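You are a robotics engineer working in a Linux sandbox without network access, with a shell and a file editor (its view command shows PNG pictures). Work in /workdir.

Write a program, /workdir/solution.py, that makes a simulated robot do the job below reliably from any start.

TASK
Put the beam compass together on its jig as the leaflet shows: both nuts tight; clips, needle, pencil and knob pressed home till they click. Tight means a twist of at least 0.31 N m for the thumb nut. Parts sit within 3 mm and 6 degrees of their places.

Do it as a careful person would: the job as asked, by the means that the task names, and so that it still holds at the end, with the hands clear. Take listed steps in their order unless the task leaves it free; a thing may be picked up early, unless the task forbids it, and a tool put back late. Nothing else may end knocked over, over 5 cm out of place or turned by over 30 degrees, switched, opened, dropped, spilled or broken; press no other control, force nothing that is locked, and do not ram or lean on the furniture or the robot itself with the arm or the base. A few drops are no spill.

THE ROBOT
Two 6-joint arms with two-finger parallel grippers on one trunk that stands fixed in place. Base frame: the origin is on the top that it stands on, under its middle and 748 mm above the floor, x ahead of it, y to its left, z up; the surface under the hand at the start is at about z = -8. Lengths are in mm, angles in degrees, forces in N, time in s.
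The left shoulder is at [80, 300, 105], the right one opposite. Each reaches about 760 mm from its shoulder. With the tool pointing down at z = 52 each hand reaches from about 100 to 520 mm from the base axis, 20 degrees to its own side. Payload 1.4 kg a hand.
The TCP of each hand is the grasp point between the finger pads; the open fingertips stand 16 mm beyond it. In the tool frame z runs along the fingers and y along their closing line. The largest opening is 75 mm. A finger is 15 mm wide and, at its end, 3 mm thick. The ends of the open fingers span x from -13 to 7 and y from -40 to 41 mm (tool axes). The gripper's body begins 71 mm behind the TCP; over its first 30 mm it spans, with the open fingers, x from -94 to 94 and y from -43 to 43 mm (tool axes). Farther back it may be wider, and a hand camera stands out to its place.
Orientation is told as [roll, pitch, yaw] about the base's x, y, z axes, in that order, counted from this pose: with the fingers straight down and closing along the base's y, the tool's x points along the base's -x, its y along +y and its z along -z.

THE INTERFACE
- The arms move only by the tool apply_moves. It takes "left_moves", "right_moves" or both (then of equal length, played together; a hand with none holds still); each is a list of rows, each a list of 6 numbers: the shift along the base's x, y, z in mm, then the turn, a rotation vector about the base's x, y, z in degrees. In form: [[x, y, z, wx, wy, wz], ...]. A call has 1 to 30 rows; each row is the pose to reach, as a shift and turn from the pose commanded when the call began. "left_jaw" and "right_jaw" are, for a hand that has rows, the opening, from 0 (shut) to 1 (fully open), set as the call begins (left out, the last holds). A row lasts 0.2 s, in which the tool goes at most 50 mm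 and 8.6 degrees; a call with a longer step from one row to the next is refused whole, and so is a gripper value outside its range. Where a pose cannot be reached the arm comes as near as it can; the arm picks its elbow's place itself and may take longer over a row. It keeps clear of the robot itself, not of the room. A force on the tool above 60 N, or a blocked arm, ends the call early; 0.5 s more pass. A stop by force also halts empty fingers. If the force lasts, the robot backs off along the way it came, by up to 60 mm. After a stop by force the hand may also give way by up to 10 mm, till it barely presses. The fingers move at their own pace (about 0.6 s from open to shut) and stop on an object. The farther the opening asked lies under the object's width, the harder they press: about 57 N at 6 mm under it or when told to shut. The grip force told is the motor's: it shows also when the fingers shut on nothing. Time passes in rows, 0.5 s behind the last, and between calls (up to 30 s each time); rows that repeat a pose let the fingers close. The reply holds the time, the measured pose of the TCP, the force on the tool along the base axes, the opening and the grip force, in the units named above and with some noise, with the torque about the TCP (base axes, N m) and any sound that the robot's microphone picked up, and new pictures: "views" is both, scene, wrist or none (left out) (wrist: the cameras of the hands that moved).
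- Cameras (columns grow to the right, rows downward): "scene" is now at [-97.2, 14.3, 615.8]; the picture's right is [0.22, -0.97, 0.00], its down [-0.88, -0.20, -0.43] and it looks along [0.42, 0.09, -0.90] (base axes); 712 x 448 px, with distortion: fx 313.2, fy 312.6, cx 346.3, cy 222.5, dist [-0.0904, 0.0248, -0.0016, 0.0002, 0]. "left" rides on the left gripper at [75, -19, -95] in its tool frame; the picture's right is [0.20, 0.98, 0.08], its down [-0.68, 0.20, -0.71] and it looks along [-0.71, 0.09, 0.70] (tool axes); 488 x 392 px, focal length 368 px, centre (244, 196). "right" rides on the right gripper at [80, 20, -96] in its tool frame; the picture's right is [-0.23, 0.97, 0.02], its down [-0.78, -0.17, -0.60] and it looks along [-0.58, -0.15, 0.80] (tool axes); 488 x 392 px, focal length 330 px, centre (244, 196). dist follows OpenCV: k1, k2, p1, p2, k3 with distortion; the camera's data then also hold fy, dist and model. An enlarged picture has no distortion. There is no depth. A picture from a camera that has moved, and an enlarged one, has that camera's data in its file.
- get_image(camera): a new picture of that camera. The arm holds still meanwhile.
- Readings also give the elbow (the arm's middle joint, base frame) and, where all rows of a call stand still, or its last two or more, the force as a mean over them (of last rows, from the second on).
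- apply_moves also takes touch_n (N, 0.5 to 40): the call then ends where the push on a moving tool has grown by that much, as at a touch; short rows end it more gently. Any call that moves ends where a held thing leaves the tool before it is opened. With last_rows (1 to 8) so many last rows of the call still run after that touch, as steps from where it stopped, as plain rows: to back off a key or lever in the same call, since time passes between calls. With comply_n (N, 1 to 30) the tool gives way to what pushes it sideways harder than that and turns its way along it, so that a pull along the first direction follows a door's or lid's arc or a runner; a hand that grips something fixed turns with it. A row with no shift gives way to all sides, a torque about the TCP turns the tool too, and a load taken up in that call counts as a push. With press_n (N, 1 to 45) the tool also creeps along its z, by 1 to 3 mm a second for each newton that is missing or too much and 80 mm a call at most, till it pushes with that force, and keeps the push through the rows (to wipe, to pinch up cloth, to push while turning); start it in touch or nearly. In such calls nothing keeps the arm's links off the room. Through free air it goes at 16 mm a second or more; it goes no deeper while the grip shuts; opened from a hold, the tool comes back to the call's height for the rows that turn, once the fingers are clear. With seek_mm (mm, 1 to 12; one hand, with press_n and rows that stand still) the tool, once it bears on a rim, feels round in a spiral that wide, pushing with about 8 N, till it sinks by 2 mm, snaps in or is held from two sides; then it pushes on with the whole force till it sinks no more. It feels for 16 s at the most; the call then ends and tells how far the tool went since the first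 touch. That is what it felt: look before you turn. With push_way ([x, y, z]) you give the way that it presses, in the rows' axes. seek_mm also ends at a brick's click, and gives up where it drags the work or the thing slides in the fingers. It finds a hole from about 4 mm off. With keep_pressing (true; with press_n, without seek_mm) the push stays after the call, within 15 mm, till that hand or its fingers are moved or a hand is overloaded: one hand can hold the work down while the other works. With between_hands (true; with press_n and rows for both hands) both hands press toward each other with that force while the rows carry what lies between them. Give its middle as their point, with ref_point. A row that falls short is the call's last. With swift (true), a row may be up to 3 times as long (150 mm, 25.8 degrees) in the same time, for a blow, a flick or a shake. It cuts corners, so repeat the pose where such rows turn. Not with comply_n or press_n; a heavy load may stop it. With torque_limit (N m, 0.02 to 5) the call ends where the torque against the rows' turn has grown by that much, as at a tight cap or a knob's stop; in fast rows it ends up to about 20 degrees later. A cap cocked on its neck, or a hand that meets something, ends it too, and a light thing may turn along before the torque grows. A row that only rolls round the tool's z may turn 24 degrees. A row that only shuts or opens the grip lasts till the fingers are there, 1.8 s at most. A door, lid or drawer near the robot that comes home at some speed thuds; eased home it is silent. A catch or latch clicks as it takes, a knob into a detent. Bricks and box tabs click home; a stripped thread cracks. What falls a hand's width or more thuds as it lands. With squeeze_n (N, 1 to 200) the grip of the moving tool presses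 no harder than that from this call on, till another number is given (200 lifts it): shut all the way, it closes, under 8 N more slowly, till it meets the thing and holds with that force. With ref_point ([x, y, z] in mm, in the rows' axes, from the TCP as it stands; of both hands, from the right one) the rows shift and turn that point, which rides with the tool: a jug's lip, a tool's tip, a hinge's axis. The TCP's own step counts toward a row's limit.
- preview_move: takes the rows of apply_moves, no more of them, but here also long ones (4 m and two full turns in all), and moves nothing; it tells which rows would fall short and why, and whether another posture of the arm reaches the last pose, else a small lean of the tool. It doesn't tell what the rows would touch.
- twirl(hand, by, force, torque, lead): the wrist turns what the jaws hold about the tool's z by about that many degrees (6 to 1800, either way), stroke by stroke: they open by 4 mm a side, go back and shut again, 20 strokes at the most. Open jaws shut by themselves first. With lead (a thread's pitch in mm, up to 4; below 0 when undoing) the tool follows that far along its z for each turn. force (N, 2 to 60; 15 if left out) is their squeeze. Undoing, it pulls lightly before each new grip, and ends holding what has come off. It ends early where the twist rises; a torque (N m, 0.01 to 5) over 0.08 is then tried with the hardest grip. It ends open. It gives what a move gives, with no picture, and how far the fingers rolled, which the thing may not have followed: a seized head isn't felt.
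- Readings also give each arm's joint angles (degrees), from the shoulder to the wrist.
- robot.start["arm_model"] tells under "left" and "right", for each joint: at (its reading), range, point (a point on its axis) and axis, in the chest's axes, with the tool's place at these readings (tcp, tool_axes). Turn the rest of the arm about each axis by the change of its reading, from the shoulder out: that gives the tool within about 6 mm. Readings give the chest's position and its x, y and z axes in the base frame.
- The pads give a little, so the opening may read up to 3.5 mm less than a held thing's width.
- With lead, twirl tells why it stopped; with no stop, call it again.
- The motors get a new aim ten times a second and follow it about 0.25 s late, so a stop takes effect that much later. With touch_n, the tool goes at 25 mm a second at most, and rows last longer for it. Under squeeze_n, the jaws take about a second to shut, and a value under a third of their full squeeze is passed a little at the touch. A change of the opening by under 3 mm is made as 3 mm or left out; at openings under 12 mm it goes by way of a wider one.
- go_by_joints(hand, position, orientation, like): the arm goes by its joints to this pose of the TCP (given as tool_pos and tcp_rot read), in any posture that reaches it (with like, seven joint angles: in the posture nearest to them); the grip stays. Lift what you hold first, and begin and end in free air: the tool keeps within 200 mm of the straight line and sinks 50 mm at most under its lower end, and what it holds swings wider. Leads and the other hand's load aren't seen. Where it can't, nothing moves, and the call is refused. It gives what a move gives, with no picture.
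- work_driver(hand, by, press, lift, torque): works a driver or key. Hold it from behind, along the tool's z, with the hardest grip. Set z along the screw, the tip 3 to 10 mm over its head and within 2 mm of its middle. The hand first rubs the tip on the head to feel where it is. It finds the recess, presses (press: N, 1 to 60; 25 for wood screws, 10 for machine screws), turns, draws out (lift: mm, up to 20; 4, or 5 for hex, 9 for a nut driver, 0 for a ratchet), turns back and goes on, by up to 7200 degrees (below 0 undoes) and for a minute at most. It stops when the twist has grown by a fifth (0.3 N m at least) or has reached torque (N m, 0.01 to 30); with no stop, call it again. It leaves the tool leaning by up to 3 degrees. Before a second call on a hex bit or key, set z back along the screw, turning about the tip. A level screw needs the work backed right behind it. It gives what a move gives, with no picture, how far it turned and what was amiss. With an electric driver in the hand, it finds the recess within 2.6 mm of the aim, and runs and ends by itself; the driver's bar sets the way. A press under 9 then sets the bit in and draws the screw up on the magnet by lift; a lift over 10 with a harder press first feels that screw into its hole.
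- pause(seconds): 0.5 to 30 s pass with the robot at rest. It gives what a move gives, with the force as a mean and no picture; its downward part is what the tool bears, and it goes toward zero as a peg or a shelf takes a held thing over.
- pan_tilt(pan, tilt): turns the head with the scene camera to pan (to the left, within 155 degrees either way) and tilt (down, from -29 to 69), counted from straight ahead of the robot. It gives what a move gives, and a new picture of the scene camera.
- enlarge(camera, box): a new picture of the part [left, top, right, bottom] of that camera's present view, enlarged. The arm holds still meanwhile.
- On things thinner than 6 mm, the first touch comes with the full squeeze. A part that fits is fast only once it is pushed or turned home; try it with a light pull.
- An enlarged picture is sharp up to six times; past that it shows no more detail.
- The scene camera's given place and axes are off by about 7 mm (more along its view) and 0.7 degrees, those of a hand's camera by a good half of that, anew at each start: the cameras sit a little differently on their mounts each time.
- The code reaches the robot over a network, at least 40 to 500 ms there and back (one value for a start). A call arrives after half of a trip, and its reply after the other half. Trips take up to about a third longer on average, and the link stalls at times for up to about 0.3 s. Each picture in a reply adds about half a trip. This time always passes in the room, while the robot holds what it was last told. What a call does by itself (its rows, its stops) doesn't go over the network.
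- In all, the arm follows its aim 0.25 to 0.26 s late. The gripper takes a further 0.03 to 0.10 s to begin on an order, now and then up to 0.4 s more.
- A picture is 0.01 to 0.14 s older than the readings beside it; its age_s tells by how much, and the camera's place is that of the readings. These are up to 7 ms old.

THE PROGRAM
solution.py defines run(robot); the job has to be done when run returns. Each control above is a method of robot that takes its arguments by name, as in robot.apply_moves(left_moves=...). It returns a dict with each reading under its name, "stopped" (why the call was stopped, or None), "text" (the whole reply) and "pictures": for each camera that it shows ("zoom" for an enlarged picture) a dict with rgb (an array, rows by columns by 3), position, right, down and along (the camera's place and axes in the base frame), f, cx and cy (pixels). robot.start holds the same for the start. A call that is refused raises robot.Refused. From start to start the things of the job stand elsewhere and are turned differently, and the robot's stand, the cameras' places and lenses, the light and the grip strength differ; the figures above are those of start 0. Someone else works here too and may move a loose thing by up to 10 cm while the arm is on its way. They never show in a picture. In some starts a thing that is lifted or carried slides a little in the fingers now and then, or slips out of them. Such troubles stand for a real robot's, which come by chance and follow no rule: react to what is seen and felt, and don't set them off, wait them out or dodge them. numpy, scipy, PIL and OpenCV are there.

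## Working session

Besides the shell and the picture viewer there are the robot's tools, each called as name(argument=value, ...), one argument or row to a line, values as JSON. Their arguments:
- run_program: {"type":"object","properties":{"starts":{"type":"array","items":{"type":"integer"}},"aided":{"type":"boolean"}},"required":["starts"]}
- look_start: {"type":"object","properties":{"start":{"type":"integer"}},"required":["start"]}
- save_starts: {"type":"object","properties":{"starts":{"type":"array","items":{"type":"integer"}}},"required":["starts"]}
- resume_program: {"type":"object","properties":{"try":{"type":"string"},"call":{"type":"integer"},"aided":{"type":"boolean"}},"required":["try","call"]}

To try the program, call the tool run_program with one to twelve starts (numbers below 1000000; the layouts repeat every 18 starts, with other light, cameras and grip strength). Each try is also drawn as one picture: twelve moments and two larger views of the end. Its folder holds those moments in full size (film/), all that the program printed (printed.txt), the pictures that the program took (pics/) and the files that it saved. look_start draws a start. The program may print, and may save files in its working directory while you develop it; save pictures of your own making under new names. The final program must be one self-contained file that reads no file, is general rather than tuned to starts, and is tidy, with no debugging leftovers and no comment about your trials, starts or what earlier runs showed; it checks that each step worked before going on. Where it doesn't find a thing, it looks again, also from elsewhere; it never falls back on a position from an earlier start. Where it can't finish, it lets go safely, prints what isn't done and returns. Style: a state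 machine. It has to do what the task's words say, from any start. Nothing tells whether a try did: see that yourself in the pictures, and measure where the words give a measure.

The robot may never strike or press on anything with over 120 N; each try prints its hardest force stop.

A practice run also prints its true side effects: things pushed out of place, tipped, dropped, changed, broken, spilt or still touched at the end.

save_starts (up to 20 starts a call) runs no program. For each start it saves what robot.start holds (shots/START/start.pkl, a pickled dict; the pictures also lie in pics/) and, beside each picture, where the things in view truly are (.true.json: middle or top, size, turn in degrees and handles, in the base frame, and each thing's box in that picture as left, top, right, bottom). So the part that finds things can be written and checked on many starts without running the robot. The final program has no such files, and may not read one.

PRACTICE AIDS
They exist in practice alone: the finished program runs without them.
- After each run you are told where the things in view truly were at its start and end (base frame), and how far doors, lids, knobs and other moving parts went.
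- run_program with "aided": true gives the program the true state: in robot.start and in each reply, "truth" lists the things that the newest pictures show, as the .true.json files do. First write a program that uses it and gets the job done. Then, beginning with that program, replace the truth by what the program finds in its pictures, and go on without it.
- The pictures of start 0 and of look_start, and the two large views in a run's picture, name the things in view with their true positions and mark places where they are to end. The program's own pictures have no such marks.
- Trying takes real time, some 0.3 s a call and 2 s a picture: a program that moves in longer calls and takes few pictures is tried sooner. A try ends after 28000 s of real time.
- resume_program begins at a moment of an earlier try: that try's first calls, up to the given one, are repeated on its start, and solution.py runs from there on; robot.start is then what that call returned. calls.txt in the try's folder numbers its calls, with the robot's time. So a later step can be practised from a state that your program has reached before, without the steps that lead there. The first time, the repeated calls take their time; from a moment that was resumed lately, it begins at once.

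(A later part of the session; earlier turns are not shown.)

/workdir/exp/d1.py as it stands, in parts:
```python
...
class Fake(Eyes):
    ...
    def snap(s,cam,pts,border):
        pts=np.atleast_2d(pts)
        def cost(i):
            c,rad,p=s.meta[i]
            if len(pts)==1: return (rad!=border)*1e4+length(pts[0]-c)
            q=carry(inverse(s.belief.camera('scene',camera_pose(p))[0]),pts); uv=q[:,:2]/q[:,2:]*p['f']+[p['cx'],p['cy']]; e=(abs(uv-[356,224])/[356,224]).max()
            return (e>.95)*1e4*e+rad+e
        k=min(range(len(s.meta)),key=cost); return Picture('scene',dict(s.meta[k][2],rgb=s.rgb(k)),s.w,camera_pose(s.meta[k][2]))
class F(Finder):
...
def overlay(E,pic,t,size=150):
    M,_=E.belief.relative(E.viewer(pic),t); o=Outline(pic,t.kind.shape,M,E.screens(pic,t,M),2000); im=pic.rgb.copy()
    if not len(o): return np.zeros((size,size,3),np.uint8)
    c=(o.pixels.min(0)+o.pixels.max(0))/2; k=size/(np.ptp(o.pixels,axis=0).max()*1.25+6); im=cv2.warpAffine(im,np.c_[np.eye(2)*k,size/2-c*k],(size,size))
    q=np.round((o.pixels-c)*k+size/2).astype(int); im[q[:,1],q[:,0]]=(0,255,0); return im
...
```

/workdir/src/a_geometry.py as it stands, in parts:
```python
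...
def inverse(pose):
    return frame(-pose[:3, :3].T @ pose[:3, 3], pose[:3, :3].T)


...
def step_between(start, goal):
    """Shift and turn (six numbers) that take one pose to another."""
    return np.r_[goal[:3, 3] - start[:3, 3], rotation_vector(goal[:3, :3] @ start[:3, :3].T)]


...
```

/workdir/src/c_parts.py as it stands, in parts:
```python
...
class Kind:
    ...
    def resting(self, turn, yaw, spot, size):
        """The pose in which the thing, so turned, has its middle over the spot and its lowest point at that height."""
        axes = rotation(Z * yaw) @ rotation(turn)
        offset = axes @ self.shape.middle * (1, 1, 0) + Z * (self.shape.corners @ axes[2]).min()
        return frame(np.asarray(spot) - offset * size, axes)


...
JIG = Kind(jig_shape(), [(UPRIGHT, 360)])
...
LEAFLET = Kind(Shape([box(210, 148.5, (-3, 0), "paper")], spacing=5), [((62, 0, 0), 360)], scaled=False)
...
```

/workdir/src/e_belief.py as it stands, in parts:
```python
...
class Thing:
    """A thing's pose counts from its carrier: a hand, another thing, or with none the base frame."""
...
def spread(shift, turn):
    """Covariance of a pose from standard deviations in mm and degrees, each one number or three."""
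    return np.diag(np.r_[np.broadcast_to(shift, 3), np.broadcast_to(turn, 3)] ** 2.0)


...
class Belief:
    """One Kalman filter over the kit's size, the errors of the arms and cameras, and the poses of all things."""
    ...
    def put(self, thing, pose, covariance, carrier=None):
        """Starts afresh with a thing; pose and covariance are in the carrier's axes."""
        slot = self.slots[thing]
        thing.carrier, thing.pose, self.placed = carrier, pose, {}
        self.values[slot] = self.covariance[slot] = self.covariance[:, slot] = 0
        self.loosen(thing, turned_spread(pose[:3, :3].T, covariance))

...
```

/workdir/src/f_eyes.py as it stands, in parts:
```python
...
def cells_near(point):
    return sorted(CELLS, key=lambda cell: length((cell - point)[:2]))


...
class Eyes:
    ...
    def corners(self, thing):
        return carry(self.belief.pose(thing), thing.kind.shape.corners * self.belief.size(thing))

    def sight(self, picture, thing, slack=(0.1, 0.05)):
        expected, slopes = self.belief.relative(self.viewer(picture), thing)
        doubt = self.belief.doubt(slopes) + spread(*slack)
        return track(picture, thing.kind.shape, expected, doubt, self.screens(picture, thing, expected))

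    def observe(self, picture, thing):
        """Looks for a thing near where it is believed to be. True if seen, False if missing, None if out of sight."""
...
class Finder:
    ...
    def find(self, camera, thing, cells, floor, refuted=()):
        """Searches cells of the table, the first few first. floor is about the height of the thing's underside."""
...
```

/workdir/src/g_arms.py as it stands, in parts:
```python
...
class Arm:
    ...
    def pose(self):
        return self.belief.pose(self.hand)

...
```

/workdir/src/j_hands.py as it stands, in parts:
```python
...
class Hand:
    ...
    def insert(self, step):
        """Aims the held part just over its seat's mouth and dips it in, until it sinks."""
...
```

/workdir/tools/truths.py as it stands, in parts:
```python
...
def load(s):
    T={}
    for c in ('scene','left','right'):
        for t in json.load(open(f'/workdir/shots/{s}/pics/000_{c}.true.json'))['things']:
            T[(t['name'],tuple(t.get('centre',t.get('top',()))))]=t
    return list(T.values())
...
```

```bash
cd /workdir && cat src/i_assembly.py src/j_hands.py
```

```text
# --------------------------------------------------------------------------- the assembly

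@dataclass
class Step:
    """A part goes down onto its seat on the base.

    depth: how far above the seat it first may touch. entry: how far it then sinks without force.
    play: the misses along x and y, and about x, y and z, that still let it enter.
    """
    part: str
    base: str
    seat: tuple
    depth: float
    entry: float
    play: tuple
    fastening: str = "place"

    @property
    def presser(self):
        return HANDS[self.base == "pencil head" or self.seat[0] > 0]

    @property
    def lift(self):
        return max(self.depth + 9, 17)


HEADS = ("needle head", "pencil head")
STEPS = [
    Step("needle head", "jig", (-75, 0, 56.2), 7, 7, (0.3, 0.3, 2, 2, 0.8)),
    Step("pencil head", "jig", (75, 0, 56.2), 7, 7, (0.3, 0.3, 2, 2, 0.8)),
    Step("beam", "jig", (0, 0, 77.7), 33.5, 33.5, (1.5, 0.2, 2, 0.8, 0.12)),
    Step("pad 1", "needle head", (0, 0, 37.5), 17.5, 17.5, (0.5, 0.22, 2, 2, 1)),
    Step("pad 2", "pencil head", (0, 0, 37.5), 17.5, 17.5, (0.5, 0.22, 2, 2, 1)),
    Step("nut 1", "needle head", (0, 0, 45.5), 9.5, 2, (0.5, 0.5, 2, 2, 90), "screw"),
    Step("nut 2", "pencil head", (0, 0, 45.5), 9.5, 2, (0.5, 0.5, 2, 2, 90), "screw"),
    Step("clip 1", "beam", (-112, 0, 1.55), 10.2, 8, (0.35, 0.5, 2, 2, 2), "press"),
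    Step("clip 2", "beam", (112, 0, 1.55), 10.2, 8, (0.35, 0.5, 2, 2, 2), "press"),
    Step("needle", "needle head", (0, -30.1, -31.3), 52.8, 50, (0.8, 0.8, 1.5, 1.5, 90), "press"),
    Step("pencil", "pencil head", (0, -30.1, -31.3), 52.8, 50, (0.8, 0.8, 1.5, 1.5, 90), "press"),
    Step("knob", "needle", (0, 0, 96.7), 11.9, 9, (0.5, 0.5, 2, 2, 90), "press"),
]


class Assembly:
    """Knows where each part belongs, and looks how far it is from there."""

    def __init__(self, things, belief, eyes):
        self.things, self.belief, self.eyes, self.jig = things, belief, eyes, things["jig"]

    def seat(self, step):
        """Where the step's part belongs, by where its base is now."""
        belief, base, jig = self.belief, self.things[step.base], self.belief.pose(self.jig)
        mouth = nearest_twin(base.kind, belief.pose(base), jig, belief.scale)
        mouth = mouth @ frame((step.seat + Z * step.depth) * belief.scale)
        pose = moved(mouth, turn=turn_onto(mouth[:3, 2], jig[:3, 2])) @ frame(-Z * step.depth * belief.scale)
        if step.part == "beam":
            first, second = (carry(inverse(pose) @ belief.pose(self.things[name]), 50 * Z * belief.scale)
                             for name in HEADS)
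            pose = pose @ frame(Y * (first + second) / 2, turn_onto(X, (second - first) * (1, 1, 0)))
        return pose

    def offset(self, step):
        """Shift and turn of the step's part from its seat, in the seat's axes."""
        part, seat = self.things[step.part], self.seat(step)
        pose = nearest_twin(part.kind, self.belief.pose(part), seat, self.belief.scale)
        return step_between(frame(), inverse(seat) @ pose)

    def height(self, step):
        return self.offset(step)[2]

    def nose(self, step):
        """The middle of the part's underside."""
        return carry(self.seat(step), self.offset(step)[:3])

    def tool_for(self, step, height):
        """The tool pose that holds the step's part so high above its seat."""
        part, seat = self.things[step.part], self.seat(step) @ frame(Z * height)
        pose = nearest_twin(part.kind, self.belief.pose(part), seat, self.belief.scale)
        return seat @ inverse(pose) @ self.belief.pose(part.carrier)

    def expect(self, step, height=0):
        """Supposes that the part sits so high above its seat."""
        part, pose = self.things[step.part], self.seat(step) @ frame(Z * height)
        doubt = spread((0.5, 0.5, 1), min(2, 60 / part.kind.shape.radius))
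        self.belief.put(part, inverse(self.belief.pose(self.jig)) @ pose, doubt, self.jig)

    def unsettle(self):
        """Allows for what a touch does to the jig and the parts that sit loosely on it."""
        self.belief.loosen(self.jig, spread((0.2, 0.2, 0), (0, 0, 0.07)))
        for thing in self.belief.located():
            if thing.carrier is self.jig:
                self.belief.loosen(thing, spread((0.25, 0.25, 0.05), min(0.7, 25 / thing.kind.shape.radius)))

    def watch(self, step, *cameras):
        """Looks at the step's part together with what it goes onto. Tells of the part what Eyes.observe does."""
        part = self.things[step.part]
        points = np.vstack([self.eyes.corners(part), carry(self.seat(step), circle(20, step.depth - 15))])
        names = dict.fromkeys(["jig", *(HEADS if step.part == "beam" else ()), step.base, step.part])
        things = [self.things[name] for name in names]
        verdicts = [self.eyes.look(camera, things, points, 12)[-1] for camera in cameras]
        return max((verdict for verdict in verdicts if verdict is not None), default=None)


# --------------------------------------------------------------------------- handling

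TIGHT_TORQUE = 0.7  # N m as read, which includes the wrist's friction
SEATED_TORQUE = 0.2
FULL_SQUEEZE, LIGHT_SQUEEZE = 200, 20


def tolerance(axes, shifts, turns):
    return np.kron(np.eye(2), axes[:3, :3]) @ np.sqrt(spread(shifts, turns))


class Hand:
    """What one arm can do, guided by its camera."""

    def __init__(self, arm, eyes, assembly):
        self.arm, self.eyes, self.assembly = arm, eyes, assembly
        self.name, self.link, self.belief, self.room = arm.hand, arm.link, arm.belief, arm.room

    def park(self):
        if np.abs(self.arm.joints - PARKED[self.name]).max() > 5:
            self.arm.travel(PARKED[self.name])

    def hover(self, tool, height, opening=None):
        self.arm.travel(self.arm.raised(self.belief.joints_to_reach(self.name, tool)[0], height), opening)

    def viewpoints(self, point, distance):
        """Joint angles, well clear of everything, at which the camera sees a point from that distance."""
        turns = [rotation(Z * yaw) @ rotation((roll, pitch, 0)) @ FINGERS_DOWN
                 for yaw in range(-180, 180, 20) for pitch in (-20, 0, 20, 40, 55) for roll in (-25, 0, 25)]
        ahead = carry(self.eyes.mount[self.name], unit((0, -0.15, 1)) * distance)
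        tools = np.array([frame(point - turn @ ahead, turn) for turn in turns])
        joints, margins = self.belief.joints_to_reach(self.name, tools)
        joints = thinned(joints[(margins > 8) & (np.abs(joints[:, 0]) < 75)], 60)
        if len(joints):
            probes = self.room.hand_probes(self.name, WIDEST_OPENING)
            joints = joints[self.room.gaps(self.name, joints, probes, self.room.obstacles(self.name)) > 45]
        return joints

    def calibrate(self):
        """Shows the jig to the camera in postures that differ as much as may be."""
        arm, jig = self.arm, self.assembly.jig
        views = np.vstack([self.viewpoints(carry(self.belief.pose(jig), 50 * Z), distance) for distance in (280, 380)])
        seen = [arm.joints]
        for count in range(5):
            apart = np.linalg.norm(views[:, None] - np.array(seen), axis=2).min(axis=1)
            seen.append(views[apart.argmax() if count else apart.argmin()])
            arm.travel(seen[-1], 40 if count == 0 else WIDEST_OPENING)
            if count == 0:
                self.eyes.balance(self.name)
                self.eyes.look_at_fingers(self.name)
                arm.set_jaw(WIDEST_OPENING)
            self.eyes.look(self.name, [jig], border=40)

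    def aim(self, look, miss, allowed, tries):
        """Looks and corrects by turns until the miss, a step and the point that it is about, is small enough.

        Gives the last miss as a share of what is allowed."""
        for count in range(tries + 1):
            look()
            step, point = miss()
            share = np.abs(np.linalg.solve(allowed, step)).max()
            if share < 1 or count == tries:
                return share
            self.arm.correct(step, point, allowed)

    def aim_tips(self, look, goal, shifts, turns):
        def miss():
            tips = self.arm.pose @ frame(Z * FINGERTIP)
            return step_between(tips, goal() @ frame(Z * FINGERTIP)), tips[:3, 3]

        if self.aim(look, miss, tolerance(self.arm.pose, shifts, turns), 5) > 2.5:
            raise Trouble(f"the {self.name} hand does not get into place")

    def holds(self):
        return self.arm.opening > 2 and self.link.reading[f"{self.name}_gripper_force"] > 8

    def inspect_grip(self, thing):
        """Sees how the thing sits in the fingers, where it may have slid."""
        for shift, turn in ((1, 1.5), (4, 12)):
            self.belief.loosen(thing, spread(shift, turn))
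            if self.holds() and self.eyes.look(self.name, [thing]) != [False]:
                return
        raise Trouble(f"the {thing.name} is not in the hand as it should be")

    def approach(self, thing, move):
        """Hovers over a thing and looks at it and at what lies around it."""
        self.arm.relax()
        self.hover(self.belief.pose(thing) @ move.tool @ frame(-Z * move.standoff), 45, max(move.opening, 50))
        corners = self.eyes.corners(thing)
        around = [other for other in self.belief.located() if other is not thing and other.kind.shape.clearance(
            carry(inverse(self.belief.pose(other)), corners)).min() < 70]
        if around:
            self.eyes.look(self.name, around, corners, 90)
        if self.eyes.look(self.name, [thing], border=30) != [True]:
            raise Missing(f"the {thing.name} is not where it was")

    def grip(self, thing, move):
        def goal(back):
            return self.belief.pose(thing) @ move.tool @ frame(-Z * back)

        def look():
            if self.eyes.look(self.name, [thing]) == [False]:
                raise Missing(f"the {thing.name} is not where it was")

        if length(step_between(self.arm.pose, goal(move.standoff)) - 45 * np.eye(6)[2]) > 20:
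            self.approach(thing, move)
        self.arm.slide(goal(move.standoff), 8, opening=move.opening)
        self.aim_tips(look, lambda: goal(move.standoff), (2, (move.opening - move.width) / 8, 2), 1.5)
        self.arm.slide(goal(0), 4)
        self.aim_tips(look, lambda: goal(0), (1.2, 1.5, 1), 1.5)
        self.arm.set_jaw(0, squeeze_n=FULL_SQUEEZE)

    def take(self, thing, move, lift):
        self.grip(thing, move)
        self.belief.hand_over(thing, self.name)
        self.arm.slide(moved(self.arm.pose, Z * lift), 6)
        self.inspect_grip(thing)

    def let_go(self, thing, standoff):
        self.arm.set_jaw(self.arm.opening + 11)
        self.belief.hand_over(thing, self.assembly.jig)
        self.arm.slide(self.arm.pose @ frame(-Z * standoff), 6)

    def set_down(self, thing, move):
        def goal(height):
            return moved(move.target, Z * height) @ inverse(thing.pose)

        def look():
            self.eyes.look(self.name, [self.assembly.jig, thing], self.eyes.corners(thing), 70)

        look()
        self.arm.slide(goal(5), 6)
        self.aim_tips(look, lambda: goal(4), (2.5, 2.5, 2), 2)
        spot = self.belief.pose(thing)[:3, 3]
        self.arm.dip(spot, spot[2] - move.target[2, 3] + 0.5)
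        self.let_go(thing, move.standoff)
        self.belief.loosen(thing, spread(1.5, 3))
        look()

    def insert(self, step):
        """Aims the held part just over its seat's mouth and dips it in, until it sinks."""
        arm, assembly = self.arm, self.assembly
        top, entry = step.depth * self.belief.scale, np.clip(step.entry, 3, 5)
        entered = top - min(0.4 * step.entry, 1.5)

        def look():
            if assembly.watch(step, self.name) is False:
                self.inspect_grip(assembly.things[step.part])

        def miss():
            nose, away = assembly.nose(step), np.r_[aside, top, 0, 0, 0] - assembly.offset(step)
            return np.kron(np.eye(2), assembly.seat(step)[:3, :3]) @ away - 4 * arm.lowering(nose), nose

        assembly.watch(step, self.name, "scene")
        arm.slide(assembly.tool_for(step, top + 6), 5)
        for way in ((0, 0), (0, 0), (0, 1), (0, -1), (1, 0), (-1, 0)):
            aside = 1.3 * np.multiply(way, step.play[:2])
            assembly.watch(step, "scene")
            allowed = tolerance(assembly.seat(step), (*step.play[:2], 1), step.play[2:])
            allowed[:, 2] = 2 * arm.lowering(assembly.nose(step))
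            self.aim(look, miss, allowed, 14)
            for _ in range(2):
                arm.dip(assembly.nose(step), assembly.height(step) - top + entry + 1)
                assembly.unsettle()
                self.belief.loosen(assembly.things[step.part], spread(0.3, 0.5))
                look()
                if assembly.height(step) < entered:
                    return
            arm.dip(assembly.nose(step), -4.5)
        raise Trouble(f"the {step.part} does not enter")

    def lower(self, step, height):
        self.arm.slide(self.assembly.tool_for(step, height), 4, free=False)
        self.belief.loosen(self.assembly.things[step.part], spread(0.5, 0.5))
        self.assembly.watch(step, self.name)

    def ring(self, step, height):
        """Joint angles, clockwise, along the longest turn that the hand can make around the nut."""
        above = self.assembly.seat(step) @ frame(Z * (height + 3 + FINGERTIP))
        poses = np.array([above @ frame(turn=rotation(Z * yaw) @ FINGERS_DOWN) for yaw in range(360, -360, -3)])
        joints, margins = self.belief.joints_to_reach(self.name, poses)
        return max((run[1:] for run in np.split(joints, np.flatnonzero(margins < 2))), key=len)

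    def wind(self, step):
        """Turns the held nut as far as the wrist goes. True once it is tight."""
        def ahead():
            ring = self.ring(step, max(self.assembly.height(step) - 1.5, -0.3))
            return ring[ring[:, 5] < self.arm.joints[5] - 2]

        with contextlib.suppress(Stopped):
            while len(ahead()) > 2 and self.link.moment(self.name)[2] < SEATED_TORQUE:
                self.arm.follow(ahead()[:40], 33, free=False, squeeze_n=LIGHT_SQUEEZE, torque_limit=SEATED_TORQUE)
        for joints in ahead()[:15]:
            self.arm.play([joints] * 2, squeeze_n=FULL_SQUEEZE)
            if self.link.moment(self.name)[2] > TIGHT_TORQUE:
                self.arm.set_jaw(0)
                return True
        return False

    def screw(self, step):
        """Screws the nut down, stroke by stroke, until it is tight on its seat."""
        arm, assembly = self.arm, self.assembly
        for _ in range(40):
            height, start = assembly.height(step), arm.joints[5]
            tight = self.wind(step)
            assembly.unsettle()
            assembly.expect(step, max(height - (start - arm.joints[5]) / 240, 0))
            arm.set_jaw(56)
            if assembly.watch(step, self.name) is False:
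                raise Missing(f"the {step.part} has left its stud")
            if tight and assembly.height(step) < 1.5:
                arm.slide(moved(arm.pose, Z * 22), 6)
                return
            ring = self.ring(step, assembly.height(step) + 1)
            arm.follow(np.vstack([ring[ring[:, 5] > arm.joints[5]][::-1], ring[0]]), 45)
            goal = moved(self.belief.frames(self.name, ring[0])[6], -Z)
            self.aim_tips(lambda: assembly.watch(step, self.name), lambda: goal, (1.2, 2, 1.2), (2, 2, 10))
            arm.set_jaw(0, squeeze_n=LIGHT_SQUEEZE)
            arm.set_jaw(0)
        raise Trouble(f"the {step.part} does not get tight")

    def press(self, step, helper):
        """Pushes the gripped part down ever harder until it clicks, while the helper keeps the beam from tipping."""
        across, up = self.belief.pose(self.assembly.jig)[:3, 1:3].T
        along, start, braced = np.cross(across, up), self.arm.pose, helper.arm.motors
        wrist = helper.arm.windup(braced)[:, 3:]
        for force in range(6, 49, 3):
            brace = 0.3 * force * across * (step.base != "beam") - (10 + 0.5 * force) * up
            easing = -(along @ wrist) @ (brace @ wrist) / length(along @ wrist) ** 2
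            clicked = helper.arm.push(braced, brace + along * np.clip(easing, -10, 10))
            joints = self.belief.joints_to_reach(self.name, moved(start, Z * (self.arm.pose - start)[2, 3]))[0]
            if clicked := clicked or self.arm.push(joints, -force * up):
                break
        for arm in (self.arm, helper.arm):
            arm.push(arm.motors, np.zeros(3))
        return clicked
```

```bash
cd /workdir && cat src/k_job.py dev/harness.py dev/mk.sh dev/x1.py dev/x8.py dev/off.py dev/ed.py dev/lg.sh dev/ov.py; cat exp/d1.py
```

```text
# --------------------------------------------------------------------------- the state machine

MOST_SETBACKS = 8
PRESSING_ROOM = Shape([box(45, 100, (80, 300), "paper")], spacing=100)
KIT = {"jig": JIG, "leaflet": LEAFLET, "beam board": BEAM_BOARD, "needle head": NEEDLE_HEAD, "pencil head": PENCIL_HEAD,
       "beam": BEAM, "pad 1": PAD, "pad 2": PAD, "nut 1": NUT, "nut 2": NUT, "clip 1": CLIP, "clip 2": CLIP,
       "needle": NEEDLE, "pencil": PENCIL, "knob": KNOB}


class State(Enum):
    """Each state's value names the method of Job that does its work and returns the next state."""
    SURVEY = "survey"
    CHOOSE_STEP = "choose_step"
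    LOCATE = "locate"
    APPROACH = "approach"
    PLAN = "plan"
    TAKE = "take"
    CARRY = "carry"
    SET_DOWN = "set_down"
    INSERT = "insert"
    PLACE = "place"
    SCREW = "screw"
    BRACE = "brace"
    PRESS = "press"
    VERIFY = "verify"
    RECOVER = "recover"
    FINISH = "finish"
    DONE = None


class Job:
    def __init__(self, robot):
        self.link = Link(robot)
        self.things = {name: Thing(name, kind) for name, kind in KIT.items()}
        self.jig = self.things["jig"]
        self.belief = Belief(list(self.things.values()))
        self.eyes = Eyes(self.link, self.belief)
        self.room = Room(self.belief, self.eyes, self.jig)
        self.assembly = Assembly(self.things, self.belief, self.eyes)
        self.hands = {name: Hand(Arm(name, self.link, self.belief, self.room), self.eyes, self.assembly)
                      for name in HANDS}
        self.planner = Planner(self.belief, self.room, self.reachable)
        self.state, self.todo, self.move, self.setbacks = State.SURVEY, list(STEPS), None, 0

    @property
    def step(self):
        return self.todo[0]

    @property
    def part(self):
        return self.things[self.step.part]

    @property
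    def hand(self):
        return self.hands[self.move.hand]

    def other(self, hand):
        return self.hands[HANDS[hand.name == "left"]]

    def run(self):
        while self.state is not State.DONE:
            try:
                self.state = getattr(self, self.state.value)()
            except Trouble as trouble:
                print(f"{self.state.name}: {trouble}")
                self.setbacks += 1
                self.state = State.RECOVER if self.setbacks <= MOST_SETBACKS else State.FINISH

    def reachable(self, hand, joints):
        self.other(self.hands[hand]).park()
        return self.hands[hand].arm.reaches(joints)

    def choose_step(self):
        self.setbacks, self.planner.shunned = 0, []
        return State.LOCATE if self.todo else State.FINISH

    def locate(self):
        if self.part.pose is None or self.eyes.look("scene", [self.part], border=30) == [False]:
            near = self.belief.pose(self.jig if self.part.pose is None else self.part)[:3, 3]
            for hand in self.hands.values():
                hand.park()
            self.eyes.tiles = {}
            if not self.eyes.find(self.part, near, self.room.table()[2, 3] + 4):
                raise Trouble(f"the {self.part.name} was not found")
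        return State.APPROACH

    def choose_move(self, *leeways):
        step, goal = self.step, self.assembly.seat(self.step)
        for leeway in leeways:
            if move := self.planner.first_move(self.part, goal, step.lift, step.fastening == "screw", leeway):
                self.move = move
                return
        raise Trouble(f"no hand can bring the {step.part} to its place")

    def approach(self):
        self.choose_move(8)
        self.hand.approach(self.part, self.move)
        return State.PLAN

    def plan(self):
        self.choose_move(0, 2)
        return State.CARRY if self.part.carrier in HANDS else State.TAKE

    def take(self):
        self.hand.take(self.part, self.move, self.step.lift)
        return State.PLAN

    def carry(self):
        lift = self.step.lift if self.move.final else 0
        self.hand.hover(moved(self.move.target, Z * lift) @ inverse(self.part.pose), 25)
        self.hand.inspect_grip(self.part)
        return State.INSERT if self.move.final else State.SET_DOWN

    def set_down(self):
        self.hand.set_down(self.part, self.move)
        return State.LOCATE

    def insert(self):
        self.hand.insert(self.step)
        return State.SCREW if self.step.fastening == "screw" else State.PLACE

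    def place(self):
        step = self.step
        self.hand.lower(step, step.depth - step.entry + 1)
        self.hand.let_go(self.part, self.move.standoff)
        self.assembly.unsettle()
        self.assembly.expect(step, step.depth - step.entry)
        if self.assembly.watch(step, self.hand.name, "scene") is False:
            raise Missing(f"the {step.part} is not on its seat")
        return State.BRACE if step.fastening == "press" else State.VERIFY

    def screw(self):
        self.hand.screw(self.step)
        return State.VERIFY

    def brace(self):
        presser, beam = self.hands[self.step.presser], self.things["beam"]
        presser.park()
        kept_free = PRESSING_ROOM, self.assembly.seat(self.step) @ frame(Z * self.part.kind.grips[0][0][2]), 1
        self.move = self.planner.pushing_grip(beam, self.other(presser).name, [kept_free])
        self.hand.grip(beam, self.move)
        return State.PRESS

    def press(self):
        helper = self.hand
        neighbours = [(shape, pose, 1) for shape, pose in self.eyes.body(helper.name)]
        self.move = self.planner.pushing_grip(self.part, self.step.presser, neighbours)
        self.hand.grip(self.part, self.move)
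        clicked = self.hand.press(self.step, helper)
        self.hand.let_go(self.part, self.move.standoff)
        helper.let_go(self.things["beam"], 25)
        if not clicked:
            raise Trouble(f"the {self.step.part} did not click")
        return State.VERIFY

    def verify(self):
        self.assembly.unsettle()
        self.assembly.expect(self.step)
        if self.assembly.watch(self.step, self.hand.name, "scene") is False:
            raise Missing(f"the {self.step.part} is not on its seat")
        self.todo.pop(0)
        return State.CHOOSE_STEP

    def recover(self):
        self.hand.arm.slide(moved(self.hand.arm.pose, Z * self.step.lift), 6)
        if self.hand.holds():
            return State.PLAN
        if self.part.carrier in HANDS:
            self.belief.hand_over(self.part, None)
        self.hand.park()
        return State.LOCATE

    def finish(self):
        for hand in self.hands.values():
            hand.park()
        return State.DONE


def run(robot):
    Job(robot).run()


# ===================== development harness (not part of the final program)
import pickle, os, sys, time, traceback, re
np.set_printoptions(precision=2, suppress=True, linewidth=200)
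class Dev: calls=0; file=None; link=None; truth={}; last=None; job=None
def log(*a):
    if Dev.file is None: Dev.file=open('log.txt','w',buffering=1)
    print(f"{Dev.calls} {Dev.link.reading['time_s'] if Dev.link else 0:.0f}s",*a,file=Dev.file)
_call=Link.call
def call(self,name,**k):
    Dev.link=self; Dev.calls+=1
    try: r=_call(self,name,**k)
    except Trouble as e: log('REFUSED',e); raise
    for t in r.get('truth') or []: Dev.truth[t['name'],tuple(t.get('centre',()))]=dict(t,call=Dev.calls)
    if name=='preview_move' and 'short' in r['text']: log('  preview',r['text'][:330].replace('\n',' | '))
    if name not in('enlarge','get_image','preview_move'):
        extra=[l for l in r['text'].split('\n') if l and not re.match(r'(time_s|left_|right_|chest|head pan|truth|.*joints allow)',l)]
        if r['stopped'] or (extra and name!='pan_tilt') or name in('twirl',) or 'sound' in r: log('  CALL',name,{a:b for a,b in k.items() if 'moves' not in a},' | '.join(extra)[:400])
    return r
Link.call=call
_sight=Eyes.sight
def sight(self,pic,t,*a):
    s=_sight(self,pic,t,*a); Dev.sights=getattr(Dev,'sights',[])[-3:]+[s]; return s
Eyes.sight=sight
_observe=Eyes.observe
def observe(self,pic,t):
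    Dev.sights=[]; B=self.belief; M0,S0=B.relative(self.viewer(pic),t); D0=B.doubt(S0); r=_observe(self,pic,t); M,_=B.relative(self.viewer(pic),t)
    d=step_between(M0,M)
    log('   see',pic.camera,t.name,r,' '.join(f'[{s.score:.2f} e{s.edges:.2f} c{s.colour:.2f} sh{s.share:.2f} su{s.surprise:.0f}]' for s in Dev.sights if s),f'd {length(d[:3]):.1f}mm {length(d[3:]):.1f}deg')
    if DUMP: 
        os.makedirs('dump',exist_ok=True); sh={id(v):k for k,v in _shared().items()}
        pickle.dump(dict(camera=pic.camera,white=pic.white,f=pic.focal,c=pic.centre+.5,jpg=cv2.imencode('.jpg',pic.rgb[...,::-1],[1,95,cv2.IMWRITE_JPEG_SAMPLING_FACTOR,cv2.IMWRITE_JPEG_SAMPLING_FACTOR_444])[1],kind=sh[id(t.kind)],M0=M0,M=M,doubt=D0,ok=r,best=max(filter(None,Dev.sights),key=lambda s:s.score).pose if any(Dev.sights) else None,
            screens=[(_shapes()[id(a)],b,c) for a,b,c in self.screens(pic,t,M0)]),open(f'dump/{Dev.calls:04d}_{t.name.replace(" ","")}.pkl','wb'))
    if OVERLAYS:
        if not hasattr(pic,'ov'): pic.ov=pic.rgb.copy(); pic.n=Dev.calls
        o=Outline(pic,t.kind.shape,M,self.screens(pic,t,M),600); q=np.round(o.pixels).astype(int)
        for dx,dy in((0,0),(1,0),(0,1),(1,1)): pic.ov[q[:,1]+dy,q[:,0]+dx]=(0,255,0) if r else (255,0,255)
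        os.makedirs('ov',exist_ok=True); cv2.imwrite(f'ov/{pic.n:04d}.jpg',pic.ov[...,::-1])
    return r
Eyes.observe=observe
OVERLAYS=DUMP=True
def _shapes(): return {**{id(v.shape):k+'.shape' for k,v in globals().items() if isinstance(v,Kind)},**{id(v):f'FINGERS[{k}]' for k,v in FINGERS.items()},**{id(v):f'ARM_BODY[{k}]' for k,v in ARM_BODY.items()},id(CAMERA_BODY):'CAMERA_BODY'}
def _shared(): return {k:v for k,v in globals().items() if isinstance(v,(Kind,Shape)) or (isinstance(v,type) and v.__module__==Kind.__module__)}
def checkpoint(job,tag):
    ids={id(v):k for k,v in _shared().items()}; ids[id(job.link.robot)]='robot'; ids[id(job.eyes.tiles)]='tiles'
    class P(pickle.Pickler):
        def persistent_id(s,o): return ids.get(id(o))
    os.makedirs('ck',exist_ok=True)
    with open(f'ck/{Dev.calls}.pkl','wb') as f: P(f).dump((job,Dev.calls,Dev.truth))
    log('CHECKPOINT',tag,f'cpu {time.process_time():.0f}')
def restore(path,robot):
    class U(pickle.Unpickler):
        def persistent_load(s,k): return robot if k=='robot' else {} if k=='tiles' else globals()[k]
    job,Dev.calls,Dev.truth=U(open(path,'rb')).load(); Dev.link=job.link
    return job
def photo(job,cam,point,border,tag=''):
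    p=job.eyes.snap(cam,np.array(point,float),border); os.makedirs('ov',exist_ok=True); cv2.imwrite(f'ov/{Dev.calls:04d}.jpg',p.rgb[...,::-1]); log('photo',cam,tag)
def watcher(J,hand,point,dist=260):
    v=J.hands[hand].viewpoints(point,dist); cams=J.belief.frames(hand,v)[:,6]@J.eyes.mount[hand]; other=J.hands[HANDS[hand=='left']].arm.pose[:3,3]
    d=np.linalg.norm(J.belief.frames(hand,v)[:,6,:2,3]-other[:2],axis=1)-0.5*cams[:,2,3]; J.hands[hand].arm.travel(v[d.argmax()],75)
def run(robot):
    try: main(robot)
    except Exception: log('\n'.join(l for l in traceback.format_exc().split('\n') if not l.startswith('    '))); print('crashed')
    log('END cpu',round(time.process_time()))
    if QUIET: robot.pan_tilt(pan=0,tilt=-29)
QUIET=True
def aim(self,look,miss,allowed,tries):
    def m():
        s,p=miss(); ax=unit(allowed.T); log('  miss',ax@s,'F',self.link.force(self.name)); Dev.n+=1; return s,p
    Dev.n=0; r=_aim(self,look,m,allowed,tries)
    if tries>5 or r>1: log(' aim',Dev.n,round(r,1))
    return r
_aim=Hand.aim; Hand.aim=aim
def _wrap(name):
    f=getattr(Job,name)
    def g(J):
        if name in('choose_step','insert','press','brace','screw','recover','set_down','carry','finish'): checkpoint(J,name+(' '+J.step.part if J.todo else ''))
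        t=time.process_time(); step=J.step if J.todo else None
        try: r=f(J)
        except Trouble as e:
            log('TROUBLE',name,e); Dev.troubles=getattr(Dev,'troubles',0)+1
            if Dev.troubles>MAXTROUBLE: raise RuntimeError('too many')
            raise
        if name in('plan','approach','brace','press'): m=J.move; log('PLAN',step.part,m.hand,'final' if m.final else 'stop',f'cost {m.cost:.1f} open {m.opening:.0f} lean {angle_between((J.belief.pose(J.part)@m.tool)[:3,2],-Z):.0f}/{angle_between((m.target@m.tool)[:3,2],-Z):.0f} cpu {time.process_time()-t:.1f}')
        if name in('insert','verify','place'): log(name.upper(),step.part,J.assembly.offset(step).round(1))
        return r
    g.__name__=name; setattr(Job,name,g)
MAXTROUBLE=3
for _s in State:
    if _s.value and hasattr(Job,_s.value): _wrap(_s.value)
def wind(self,step):
    a=self.arm.joints[5]; h=self.assembly.height(step); r=_wind(self,step); log(' wind',round(h,1),round(a-self.arm.joints[5]),r); return r
_wind=Hand.wind; Hand.wind=wind
def push(self,q,f):
    p=self.pose; r=_push(self,q,f); log('  push',self.hand[0],f.round(),'F',self.link.force(self.hand).round(),self.link.moment(self.hand).round(1),'d',step_between(p,self.pose).round(1),r); return r
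_push=Arm.push; Arm.push=push
def dip(self,point,depth,*a):
    z=self.pose[2,3]; _dip(self,point,depth,*a); log(' dip',round(depth,1),round(z-self.pose[2,3],1),self.link.force(self.hand))
_dip=Arm.dip; Arm.dip=dip
def nudge(self,steps):
    q=self.motors.copy(); _nudge(self,steps); log('  nudge',steps,'got',self.motors-q)
_nudge=Arm.nudge; Arm.nudge=nudge
def follow(self,way,pace,*a,**k):
    q=self.joints.copy(); lags={w:l.copy() for w,l in self.lags.items()}; _follow(self,way,pace,*a,**k)
    if k.get('free',True):
        with open('lags.txt','a') as f: print(*np.r_[HANDS.index(self.hand),pace,self.joints,joint_loads(self.hand,self.joints),self.ways,way[-1]-(way[-2] if len(way)>1 else q),np.where(self.ways>0,lags[1],lags[-1])+(way[-1]-self.joints)*self.ways].round(2),file=f)
_follow=Arm.follow; Arm.follow=follow
#!/bin/bash
# usage: dev/mk.sh script.py [RESUME path]
cd /workdir; (cat src/*.py dev/harness.py; echo "RESUME='$2'"; cat $1) > solution.py; python3 -m py_compile solution.py
for d in runs/*; do n=${d#runs/}; [[ ${n:0:3} > 011 ]] && rm -rf $d/pics; done; true
def main(robot):
    J=Job(robot); B=J.belief; E=J.eyes; T=J.things
    for h,a in J.arms.items():
        a.relax(); a.follow([a.raised(a.joints,150),PARKED[h]],30)
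    E.turn_head(np.array([320,0,0.])); E.balance('scene')
    log('jig',E.find(J.jig,np.array([300,0,0]),-5),B.pose(J.jig)[:3,3],B.scale)
    for n,off in (('beam board',270),('needle head',-200),('pencil head',-250),('pad 1',-250),('pad 2',-250),('nut 1',-250),('nut 2',-250),('clip 1',230),('clip 2',230),('knob',200)):
        P=B.pose(J.jig); ok=E.find(T[n],carry(P,(off,0,0)),P[2,3]+(8 if T[n].kind.grips else 0)); log(n,ok,ok and carry(B.pose(T[n]),T[n].kind.shape.middle*B.scale))
    for n,m in (('needle','compass needle'),('pencil','holder pencil'),('beam','compass beam')):
        t=[v for k,v in Dev.truth.items() if k[0]==m][0]; P=frame(t['centre'],Z*t['yaw'])@frame(-T[n].kind.shape.middle*B.scale)
        B.put(T[n],P,spread(3,3)); E.look('scene',[T[n]],border=30)
    J.room.fixtures.append((Shape([box(230,(200,420),(0,270),'paper')],spacing=100),B.pose(J.jig),1))
    checkpoint(J,'surveyed')
    for h in HANDS:
        J.calibrate(h); J.park(h)
        for k in ('foot','joints','sag','camera'): s=B.slots[h,k]; log(h,k,B.values[s],np.sqrt(np.diag(B.covariance)[s]))
    for t in B.located(): log(t.name,carry(B.pose(t),t.kind.shape.middle*B.scale))
    checkpoint(J,'calibrated')
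def main(robot):
    J=restore(RESUME,robot)
    if not hasattr(J,'hands'):
        J.assembly=Assembly(J.things,J.belief,J.eyes); J.hands={h:Hand(a,J.eyes,J.assembly) for h,a in J.arms.items()}; J.planner=Planner(J.belief,J.room,J.reachable)
        J.state,J.todo,J.move,J.setbacks=State.CHOOSE_STEP,STEPS[6:],None,0
    J.todo=STEPS[-len(J.todo):]; J.run()
# exec this: loads src and harness, gives load(run,call)
import glob,os,sys,types
os.chdir('/workdir/tmp')
for f in sorted(glob.glob('/workdir/src/*.py'))+['/workdir/dev/harness.py']: exec(compile(open(f).read(),f,'exec'))
sys.path.insert(0,'/workdir/dev'); from ov import rundir
def load(run,call):
    J=restore(f'{rundir(run)}/ck/{call}.pkl',None); J.planner.reachable=lambda *a:True; return J
def ed(name,*pairs):
    import glob
    p=glob.glob(f'/workdir/src/{name}_*.py')[0] if len(name)==1 else '/workdir/'+name; s=open(p).read()
    for a,b in zip(pairs[::2],pairs[1::2]):
        if isinstance(a,tuple):
            i=s.index(a[0]); j=s.index(a[1],i) if a[1] else len(s); s=s[:i]+b+s[j:]
        else:
            assert a in s,(name,a); s=s.replace(a,b)
    open(p,'w').write(s)
#!/bin/bash
# lg.sh run pattern-to-drop
d=$(python3 -c "import sys;sys.path.insert(0,'/workdir/dev');from ov import rundir;print(rundir('$1'))"); grep -Ev "${2:-xxxx}" $d/log.txt | sed 's/\. / /g; s/\.\]/]/g; s/  */ /g; s/\[ /[/g; s/ \]/]/g; s/-0\([] ]\)/0\1/g' | cut -c1-${3:-170}
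import sys,glob,cv2,numpy as np,os
# ov.py run(prefix or -) cols width calls...   (a-b ranges)
def rundir(p): return sorted(glob.glob('/workdir/runs/*'))[-1] if p=='-' else sorted(glob.glob('/workdir/runs/'+p.replace(':','*start')+('*' if ':' not in p else '')))[-1]
if __name__=='__main__':
    d=rundir(sys.argv[1]); cols=int(sys.argv[2]); w=int(sys.argv[3]); fs=[]
    for a in sys.argv[4:]:
        lo,_,hi=a.partition('-'); fs+=[f for n in range(int(lo),int(hi or lo)+1) for f in glob.glob(f'{d}/ov/{n:04d}.jpg')]
    h=int(w*.8); ims=[]
    for f in fs:
        im=cv2.imread(f); H,W=im.shape[:2]; c=max(0,(W-int(H/.8))//2); im=cv2.resize(im[:,c:W-c],(w,h),interpolation=cv2.INTER_AREA); im=np.uint8(255*(im/255.)**.8); cv2.putText(im,os.path.basename(f)[:4],(2,12),0,.45,(0,255,255)); ims.append(im)
    ims+=[ims[0]*0]*(-len(ims)%cols); cv2.imwrite('/workdir/tmp/a.png',np.vstack([np.hstack(ims[i:i+cols]) for i in range(0,len(ims),cols)]))
# offline detection test on the mosaics
import pickle,glob,sys,time,os
for f in sorted(glob.glob('/workdir/src/[a-f]_*.py')): exec(compile(open(f).read(),f,'exec'))
np.set_printoptions(precision=2,suppress=True,linewidth=190)
sys.path.insert(0,'/workdir/tools'); from truths import load
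class Fake(Eyes):
    def __init__(s,d,belief):
        s.T,s.meta,r=pickle.load(open(d+'/meta.pkl','rb')); s.d=d; s.belief=belief
        k=[i for i,m in enumerate(s.meta) if m[:2]==((200,-100,10),280)][0]; s.w=white_of(s.rgb(k))
    def rgb(s,k): return cv2.imread(f'{s.d}/m/{k}.png')[...,::-1].copy()
    def body(s,h): return []
    def snap(s,cam,pts,border):
        pts=np.atleast_2d(pts)
        def cost(i):
            c,rad,p=s.meta[i]
            if len(pts)==1: return (rad!=border)*1e4+length(pts[0]-c)
            q=carry(inverse(s.belief.camera('scene',camera_pose(p))[0]),pts); uv=q[:,:2]/q[:,2:]*p['f']+[p['cx'],p['cy']]; e=(abs(uv-[356,224])/[356,224]).max()
            return (e>.95)*1e4*e+rad+e
        k=min(range(len(s.meta)),key=cost); return Picture('scene',dict(s.meta[k][2],rgb=s.rgb(k)),s.w,camera_pose(s.meta[k][2]))
class F(Finder):
    def examine(s,c,t,pose):
        r=Finder.examine(s,c,t,pose); s.log.append((r[0],carry(r[1],t.kind.shape.middle),r[2])); return r
def overlay(E,pic,t,size=150):
    M,_=E.belief.relative(E.viewer(pic),t); o=Outline(pic,t.kind.shape,M,E.screens(pic,t,M),2000); im=pic.rgb.copy()
    if not len(o): return np.zeros((size,size,3),np.uint8)
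    c=(o.pixels.min(0)+o.pixels.max(0))/2; k=size/(np.ptp(o.pixels,axis=0).max()*1.25+6); im=cv2.warpAffine(im,np.c_[np.eye(2)*k,size/2-c*k],(size,size))
    q=np.round((o.pixels-c)*k+size/2).astype(int); im[q[:,1],q[:,0]]=(0,255,0); return im
K=[('compass jig',JIG,0),('beam board',BEAM_BOARD,270),('needle head',NEEDLE_HEAD,-200),('pencil head',PENCIL_HEAD,-250),('pressure pad',PAD,-250),('pressure pad',PAD,-250),('thumb nut',NUT,-250),('thumb nut',NUT,-250),('holder pencil',PENCIL,270),('compass needle',NEEDLE,270),('end clip',CLIP,230),('end clip',CLIP,230),('wooden knob',KNOB,200),('compass beam',BEAM,300)]
if os.environ.get('ONLY'): K=K[:2]+[k for k in K[2:] if k[0].split()[1] in os.environ['ONLY']]
rows=[]
for st in sys.argv[2:]:
    d=glob.glob(f'/workdir/runs/01[01]_start{st}')[0]; things=[Thing(n,k) for n,k,_ in K]; leaf=Thing('l',LEAFLET); B=Belief(things+[leaf]); E=Fake(d,B); Fi=F(E); T=E.T+load(int(st)%18); out=[]; ims=[]; t00=time.process_time()
    for t,(_,_,off) in zip(things,K):
        Fi.log=[]; t0=time.process_time(); J=B.pose(things[0]) if off else frame((300,0,-5))
        ok=Fi.find('scene',t,cells_near(carry(J,(off,0,0))),J[2,3]+(7 if t.kind.grips else 0))
        if not off: B.put(leaf,B.pose(t)@LEAFLET.resting((62,0,0),0,(0,290,0),1),spread(1,1))
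        err=lambda c:min([length(c-u['centre']) for u in T if u['name']==t.name],default=-1)
        e=err(carry(B.pose(t),t.kind.shape.middle*B.scale)) if ok else 999; b=max(Fi.log,key=lambda l:l[0])
        out.append(f"{t.name.split()[1][:3]}{b[0]*100:.0f}"+(f" E{e:.0f}" if e>18 else '')+(f" n{len(Fi.log)}f{max([l[0] for l in Fi.log if length(l[1]-b[1])>25],default=0)*100:.0f}" if len(Fi.log)>1 else '')+(f" {time.process_time()-t0:.0f}s" if time.process_time()-t0>8 else ''))
        ims.append(overlay(E,b[2],t,110) if ok else np.zeros((110,110,3),np.uint8))
    print(st,f'{time.process_time()-t00:.0f}s',' '.join(out),flush=True); rows.append(np.hstack(ims))
cv2.imwrite(sys.argv[1],np.vstack(rows)[...,::-1])
```

View /workdir/start0/pics/000_scene.png

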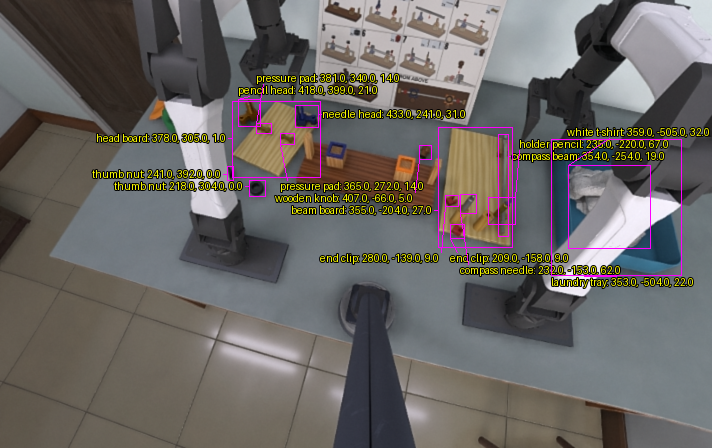

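```bash
cd /workdir && cat tools/truths.py; python3 - <<'E'
import sys; sys.path.insert(0,'tools')
from truths import load
import numpy as np
for s in range(18):
    T=load(s); j=[t for t in T if t['name']=='compass jig'][0]
    a=np.radians(j['yaw']); R=np.array([[np.cos(a),np.sin(a)],[-np.sin(a),np.cos(a)]])
    def rel(n): return ' '.join(f"({(R@(np.array(t['centre'][:2])-j['centre'][:2]))[0]:.0f},{(R@(np.array(t['centre'][:2])-j['centre'][:2]))[1]:.0f},{t['centre'][2]:.0f};{(t['yaw']-j['yaw']+180)%360-180:.0f})" for t in T if t['name']==n)
    print(s,np.round(j['centre'][:2]),round(j['yaw']),*[n.split()[-1]+rel(n) for n in ('leaflet','beam board','compass beam','compass needle','holder pencil','wooden knob')])
print(sorted({t['name'] for s in range(18) for t in load(s)}))
E
```

```text
import json,sys
def load(s):
    T={}
    for c in ('scene','left','right'):
        for t in json.load(open(f'/workdir/shots/{s}/pics/000_{c}.true.json'))['things']:
            T[(t['name'],tuple(t.get('centre',t.get('top',()))))]=t
    return list(T.values())
def fmt(t): return f"{[int(v) for v in t['centre']]} y{int(t['yaw'])} t{t['tilt']}"
if __name__=='__main__':
  for n in ['compass jig','needle head','pencil head','compass beam','pressure pad','thumb nut','end clip','compass needle','holder pencil','wooden knob','head board','beam board']:
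    print(n)
    for s in sys.argv[1:]:
        print('  ',s,' | '.join(fmt(t)+f" L{int(max(t['size']))}" for t in load(s) if t['name']==n))Traceback (most recent call last):
  File "<stdin>", line 5, in <module>
IndexError: list index out of range
```

```bash
cd /workdir && python3 - <<'E'
import sys,pickle,glob; sys.path.insert(0,'tools')
from truths import load
import numpy as np
names=set()
for s in range(108,126):
    d=glob.glob(f'runs/01[01]_start{s}')
    try: T=pickle.load(open(d[0]+'/meta.pkl','rb'))[0]
    except Exception as e: T=load(s%18)
    T=list({(t['name'],tuple(t.get('centre',()))):t for t in T}.values())
    names|={t['name'] for t in T}
    js=[t for t in T+load(s%18) if t['name']=='compass jig']
    if not js: print(s,'nojig'); continue
    j=js[0]
    a=np.radians(j['yaw']); R=np.array([[np.cos(a),np.sin(a)],[-np.sin(a),np.cos(a)]])
    def rel(n): return ' '.join(f"({(R@(np.array(t['centre'][:2])-j['centre'][:2]))[0]:.0f},{(R@(np.array(t['centre'][:2])-j['centre'][:2]))[1]:.0f},{t['centre'][2]:.0f};{(t['yaw']-j['yaw']+180)%360-180:.0f})" for t in T if t['name']==n)
    print(s%18,np.round(j['centre'][:2]),round(j['yaw']),*[n.split()[-1][:4]+rel(n) for n in ('head board','beam board','compass beam','compass needle','holder pencil')])
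print(sorted(names))
E
```

```text
108 nojig
109 nojig
110 nojig
111 nojig
112 nojig
113 nojig
6 [293.  56.] -101 boar boar beam(320,62,19;100) need(259,-81,62;57) penc(295,-68,68;10)
7 [ 323. -125.] -77 boar boar beam(307,56,19;84) need(193,-41,58;140) penc(253,-50,63;-6)
116 nojig
9 [344. 324.] -102 boar boar beam(321,37,19;-89) need(227,-62,58;-52) penc(281,-74,63;145)
118 nojig
119 nojig
120 nojig
13 [332.  64.] -105 boar boar beam(323,52,18;-87) need(237,-69,59;-111) penc(287,-66,64;3)
122 nojig
123 nojig
16 [ 308. -133.] -82 boar boar beam(308,52,16;-87) need(224,-66,56;3) penc(272,-63,61;3)
17 [313. -56.] -94 boar boar beam(222,112,8;-1) need(228,-46,56;8) penc(276,-40,61;8)
['beam board', 'compass beam', 'compass needle', 'end clip', 'flag', 'head board', 'holder pencil', 'laundry tray', 'needle head', 'pencil head', 'pressure pad', 'thumb nut', 'white t-shirt', 'wooden knob']
```

```bash
cd /workdir && ls exp tools runs | head -120 && cat > exp/d2.py <<'E'
import sys
src=open('/workdir/exp/d1.py').read(); exec(src[:src.index("K=[(")])
ims=[]
for st in sys.argv[2:]:
    d=glob.glob(f'/workdir/runs/01[01]_start{st}')[0]; jig=Thing('jig',JIG); leaf=Thing('l',LEAFLET); B=Belief([jig,leaf]); E=Fake(d,B); Fi=F(E); Fi.log=[]
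    Fi.find('scene',jig,cells_near(np.array([300,0,0])),-5)
    P=B.pose(jig)@LEAFLET.resting((62,0,0),0,(0,290,0),1)
    B.put(leaf,P,spread((30,30,3),(3,3,5)))
    pic=E.snap('scene',E.corners(leaf),40); s=E.sight(pic,leaf); ok=E.observe(pic,leaf)
    print(st,ok,s and round(s.score,2),s and round(s.share,2),step_between(inverse(B.pose(jig))@P,inverse(B.pose(jig))@B.pose(leaf)).round())
    ims.append(overlay(E,pic,leaf,250))
ims+=[ims[0]*0]*(-len(ims)%6)
cv2.imwrite(sys.argv[1],np.vstack([np.hstack(ims[i:i+6]) for i in range(0,len(ims),6)])[...,::-1])
E
python3 exp/d2.py tmp/a.png 108 109 110 111 112 113 114 115 116 117 118 119 120 121 122 124 125
```

```text
exp:
c1.py
d1.py
e1.py
e2.py
e3.py
e4.py
e5.py
e6.py
e7.py
fit0.py
g1.py
g2.py
j1.py
j2.py
j3.py
k1.py
k2.py
lib0.py
p0.py
p1.py
p2.py
p3.py
t.py

runs:
002_start0
003_start0
005_start0
006_start0
006_start18
006_start24
006_start6
007_start6
008_start0
008_start14
008_start5
009_start0
009_start14
010_start108
010_start109
010_start110
010_start111
010_start112
010_start113
010_start114
010_start115
010_start116
011_start117
011_start118
011_start119
011_start120
011_start121
011_start122
011_start124
011_start125
012_start0
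012_start2
013_start0
014_start2
015_start2
016_start2
017_start2
018_start2
019_start2
020_start2
021_start2
022_start2
023_start2
024_start2
025_start2
026_start2
027_start2
028_start2

tools:
mont.py
plot.py
truths.py
108 True 0.99 0.58 [ 8. -6.  0. -2. -0.  1.]
109 True 0.78 0.68 [-75. -19.   2.  -6.  -3.  -7.]
110 True 0.97 0.61 [ -9. -23.   2.  -2.  -0.   2.]
111 True 0.97 0.59 [ 64. -11.   1.  -2.   0.  -6.]
112 True 0.95 0.6 [ 41. -13.   1.  -2.  -0.   2.]
113 True 0.99 0.62 [-12.  -3.   0.  -2.   0.  -2.]
114 True 0.97 0.66 [-69. -36.  -0.  -2.  -0.  -2.]
115 True 0.98 0.6 [-26. -14.   0.  -2.   0.  -3.]
116 True 0.98 0.61 [ 40. -15.   1.  -2.  -0.  -2.]
117 True 0.98 0.6 [ 21. -16.   0.  -2.  -0.   5.]
118 True 0.98 0.62 [26. -7.  1. -2.  0. -3.]
119 True 0.98 0.6 [21. -5.  0. -2.  0.  2.]
120 True 0.99 0.64 [-23.  -8.  -0.  -2.  -0.   3.]
121 True 0.94 0.62 [-75. -69.   1.  -2.  -0.   3.]
122 True 0.99 0.64 [23. -1.  1. -2.  0. -2.]
124 True 0.97 0.6 [ 23. -28.   3.  -2.  -0.  -1.]
125 True 0.99 0.56 [-28.  -6.   1.  -2.  -0.   1.]
```

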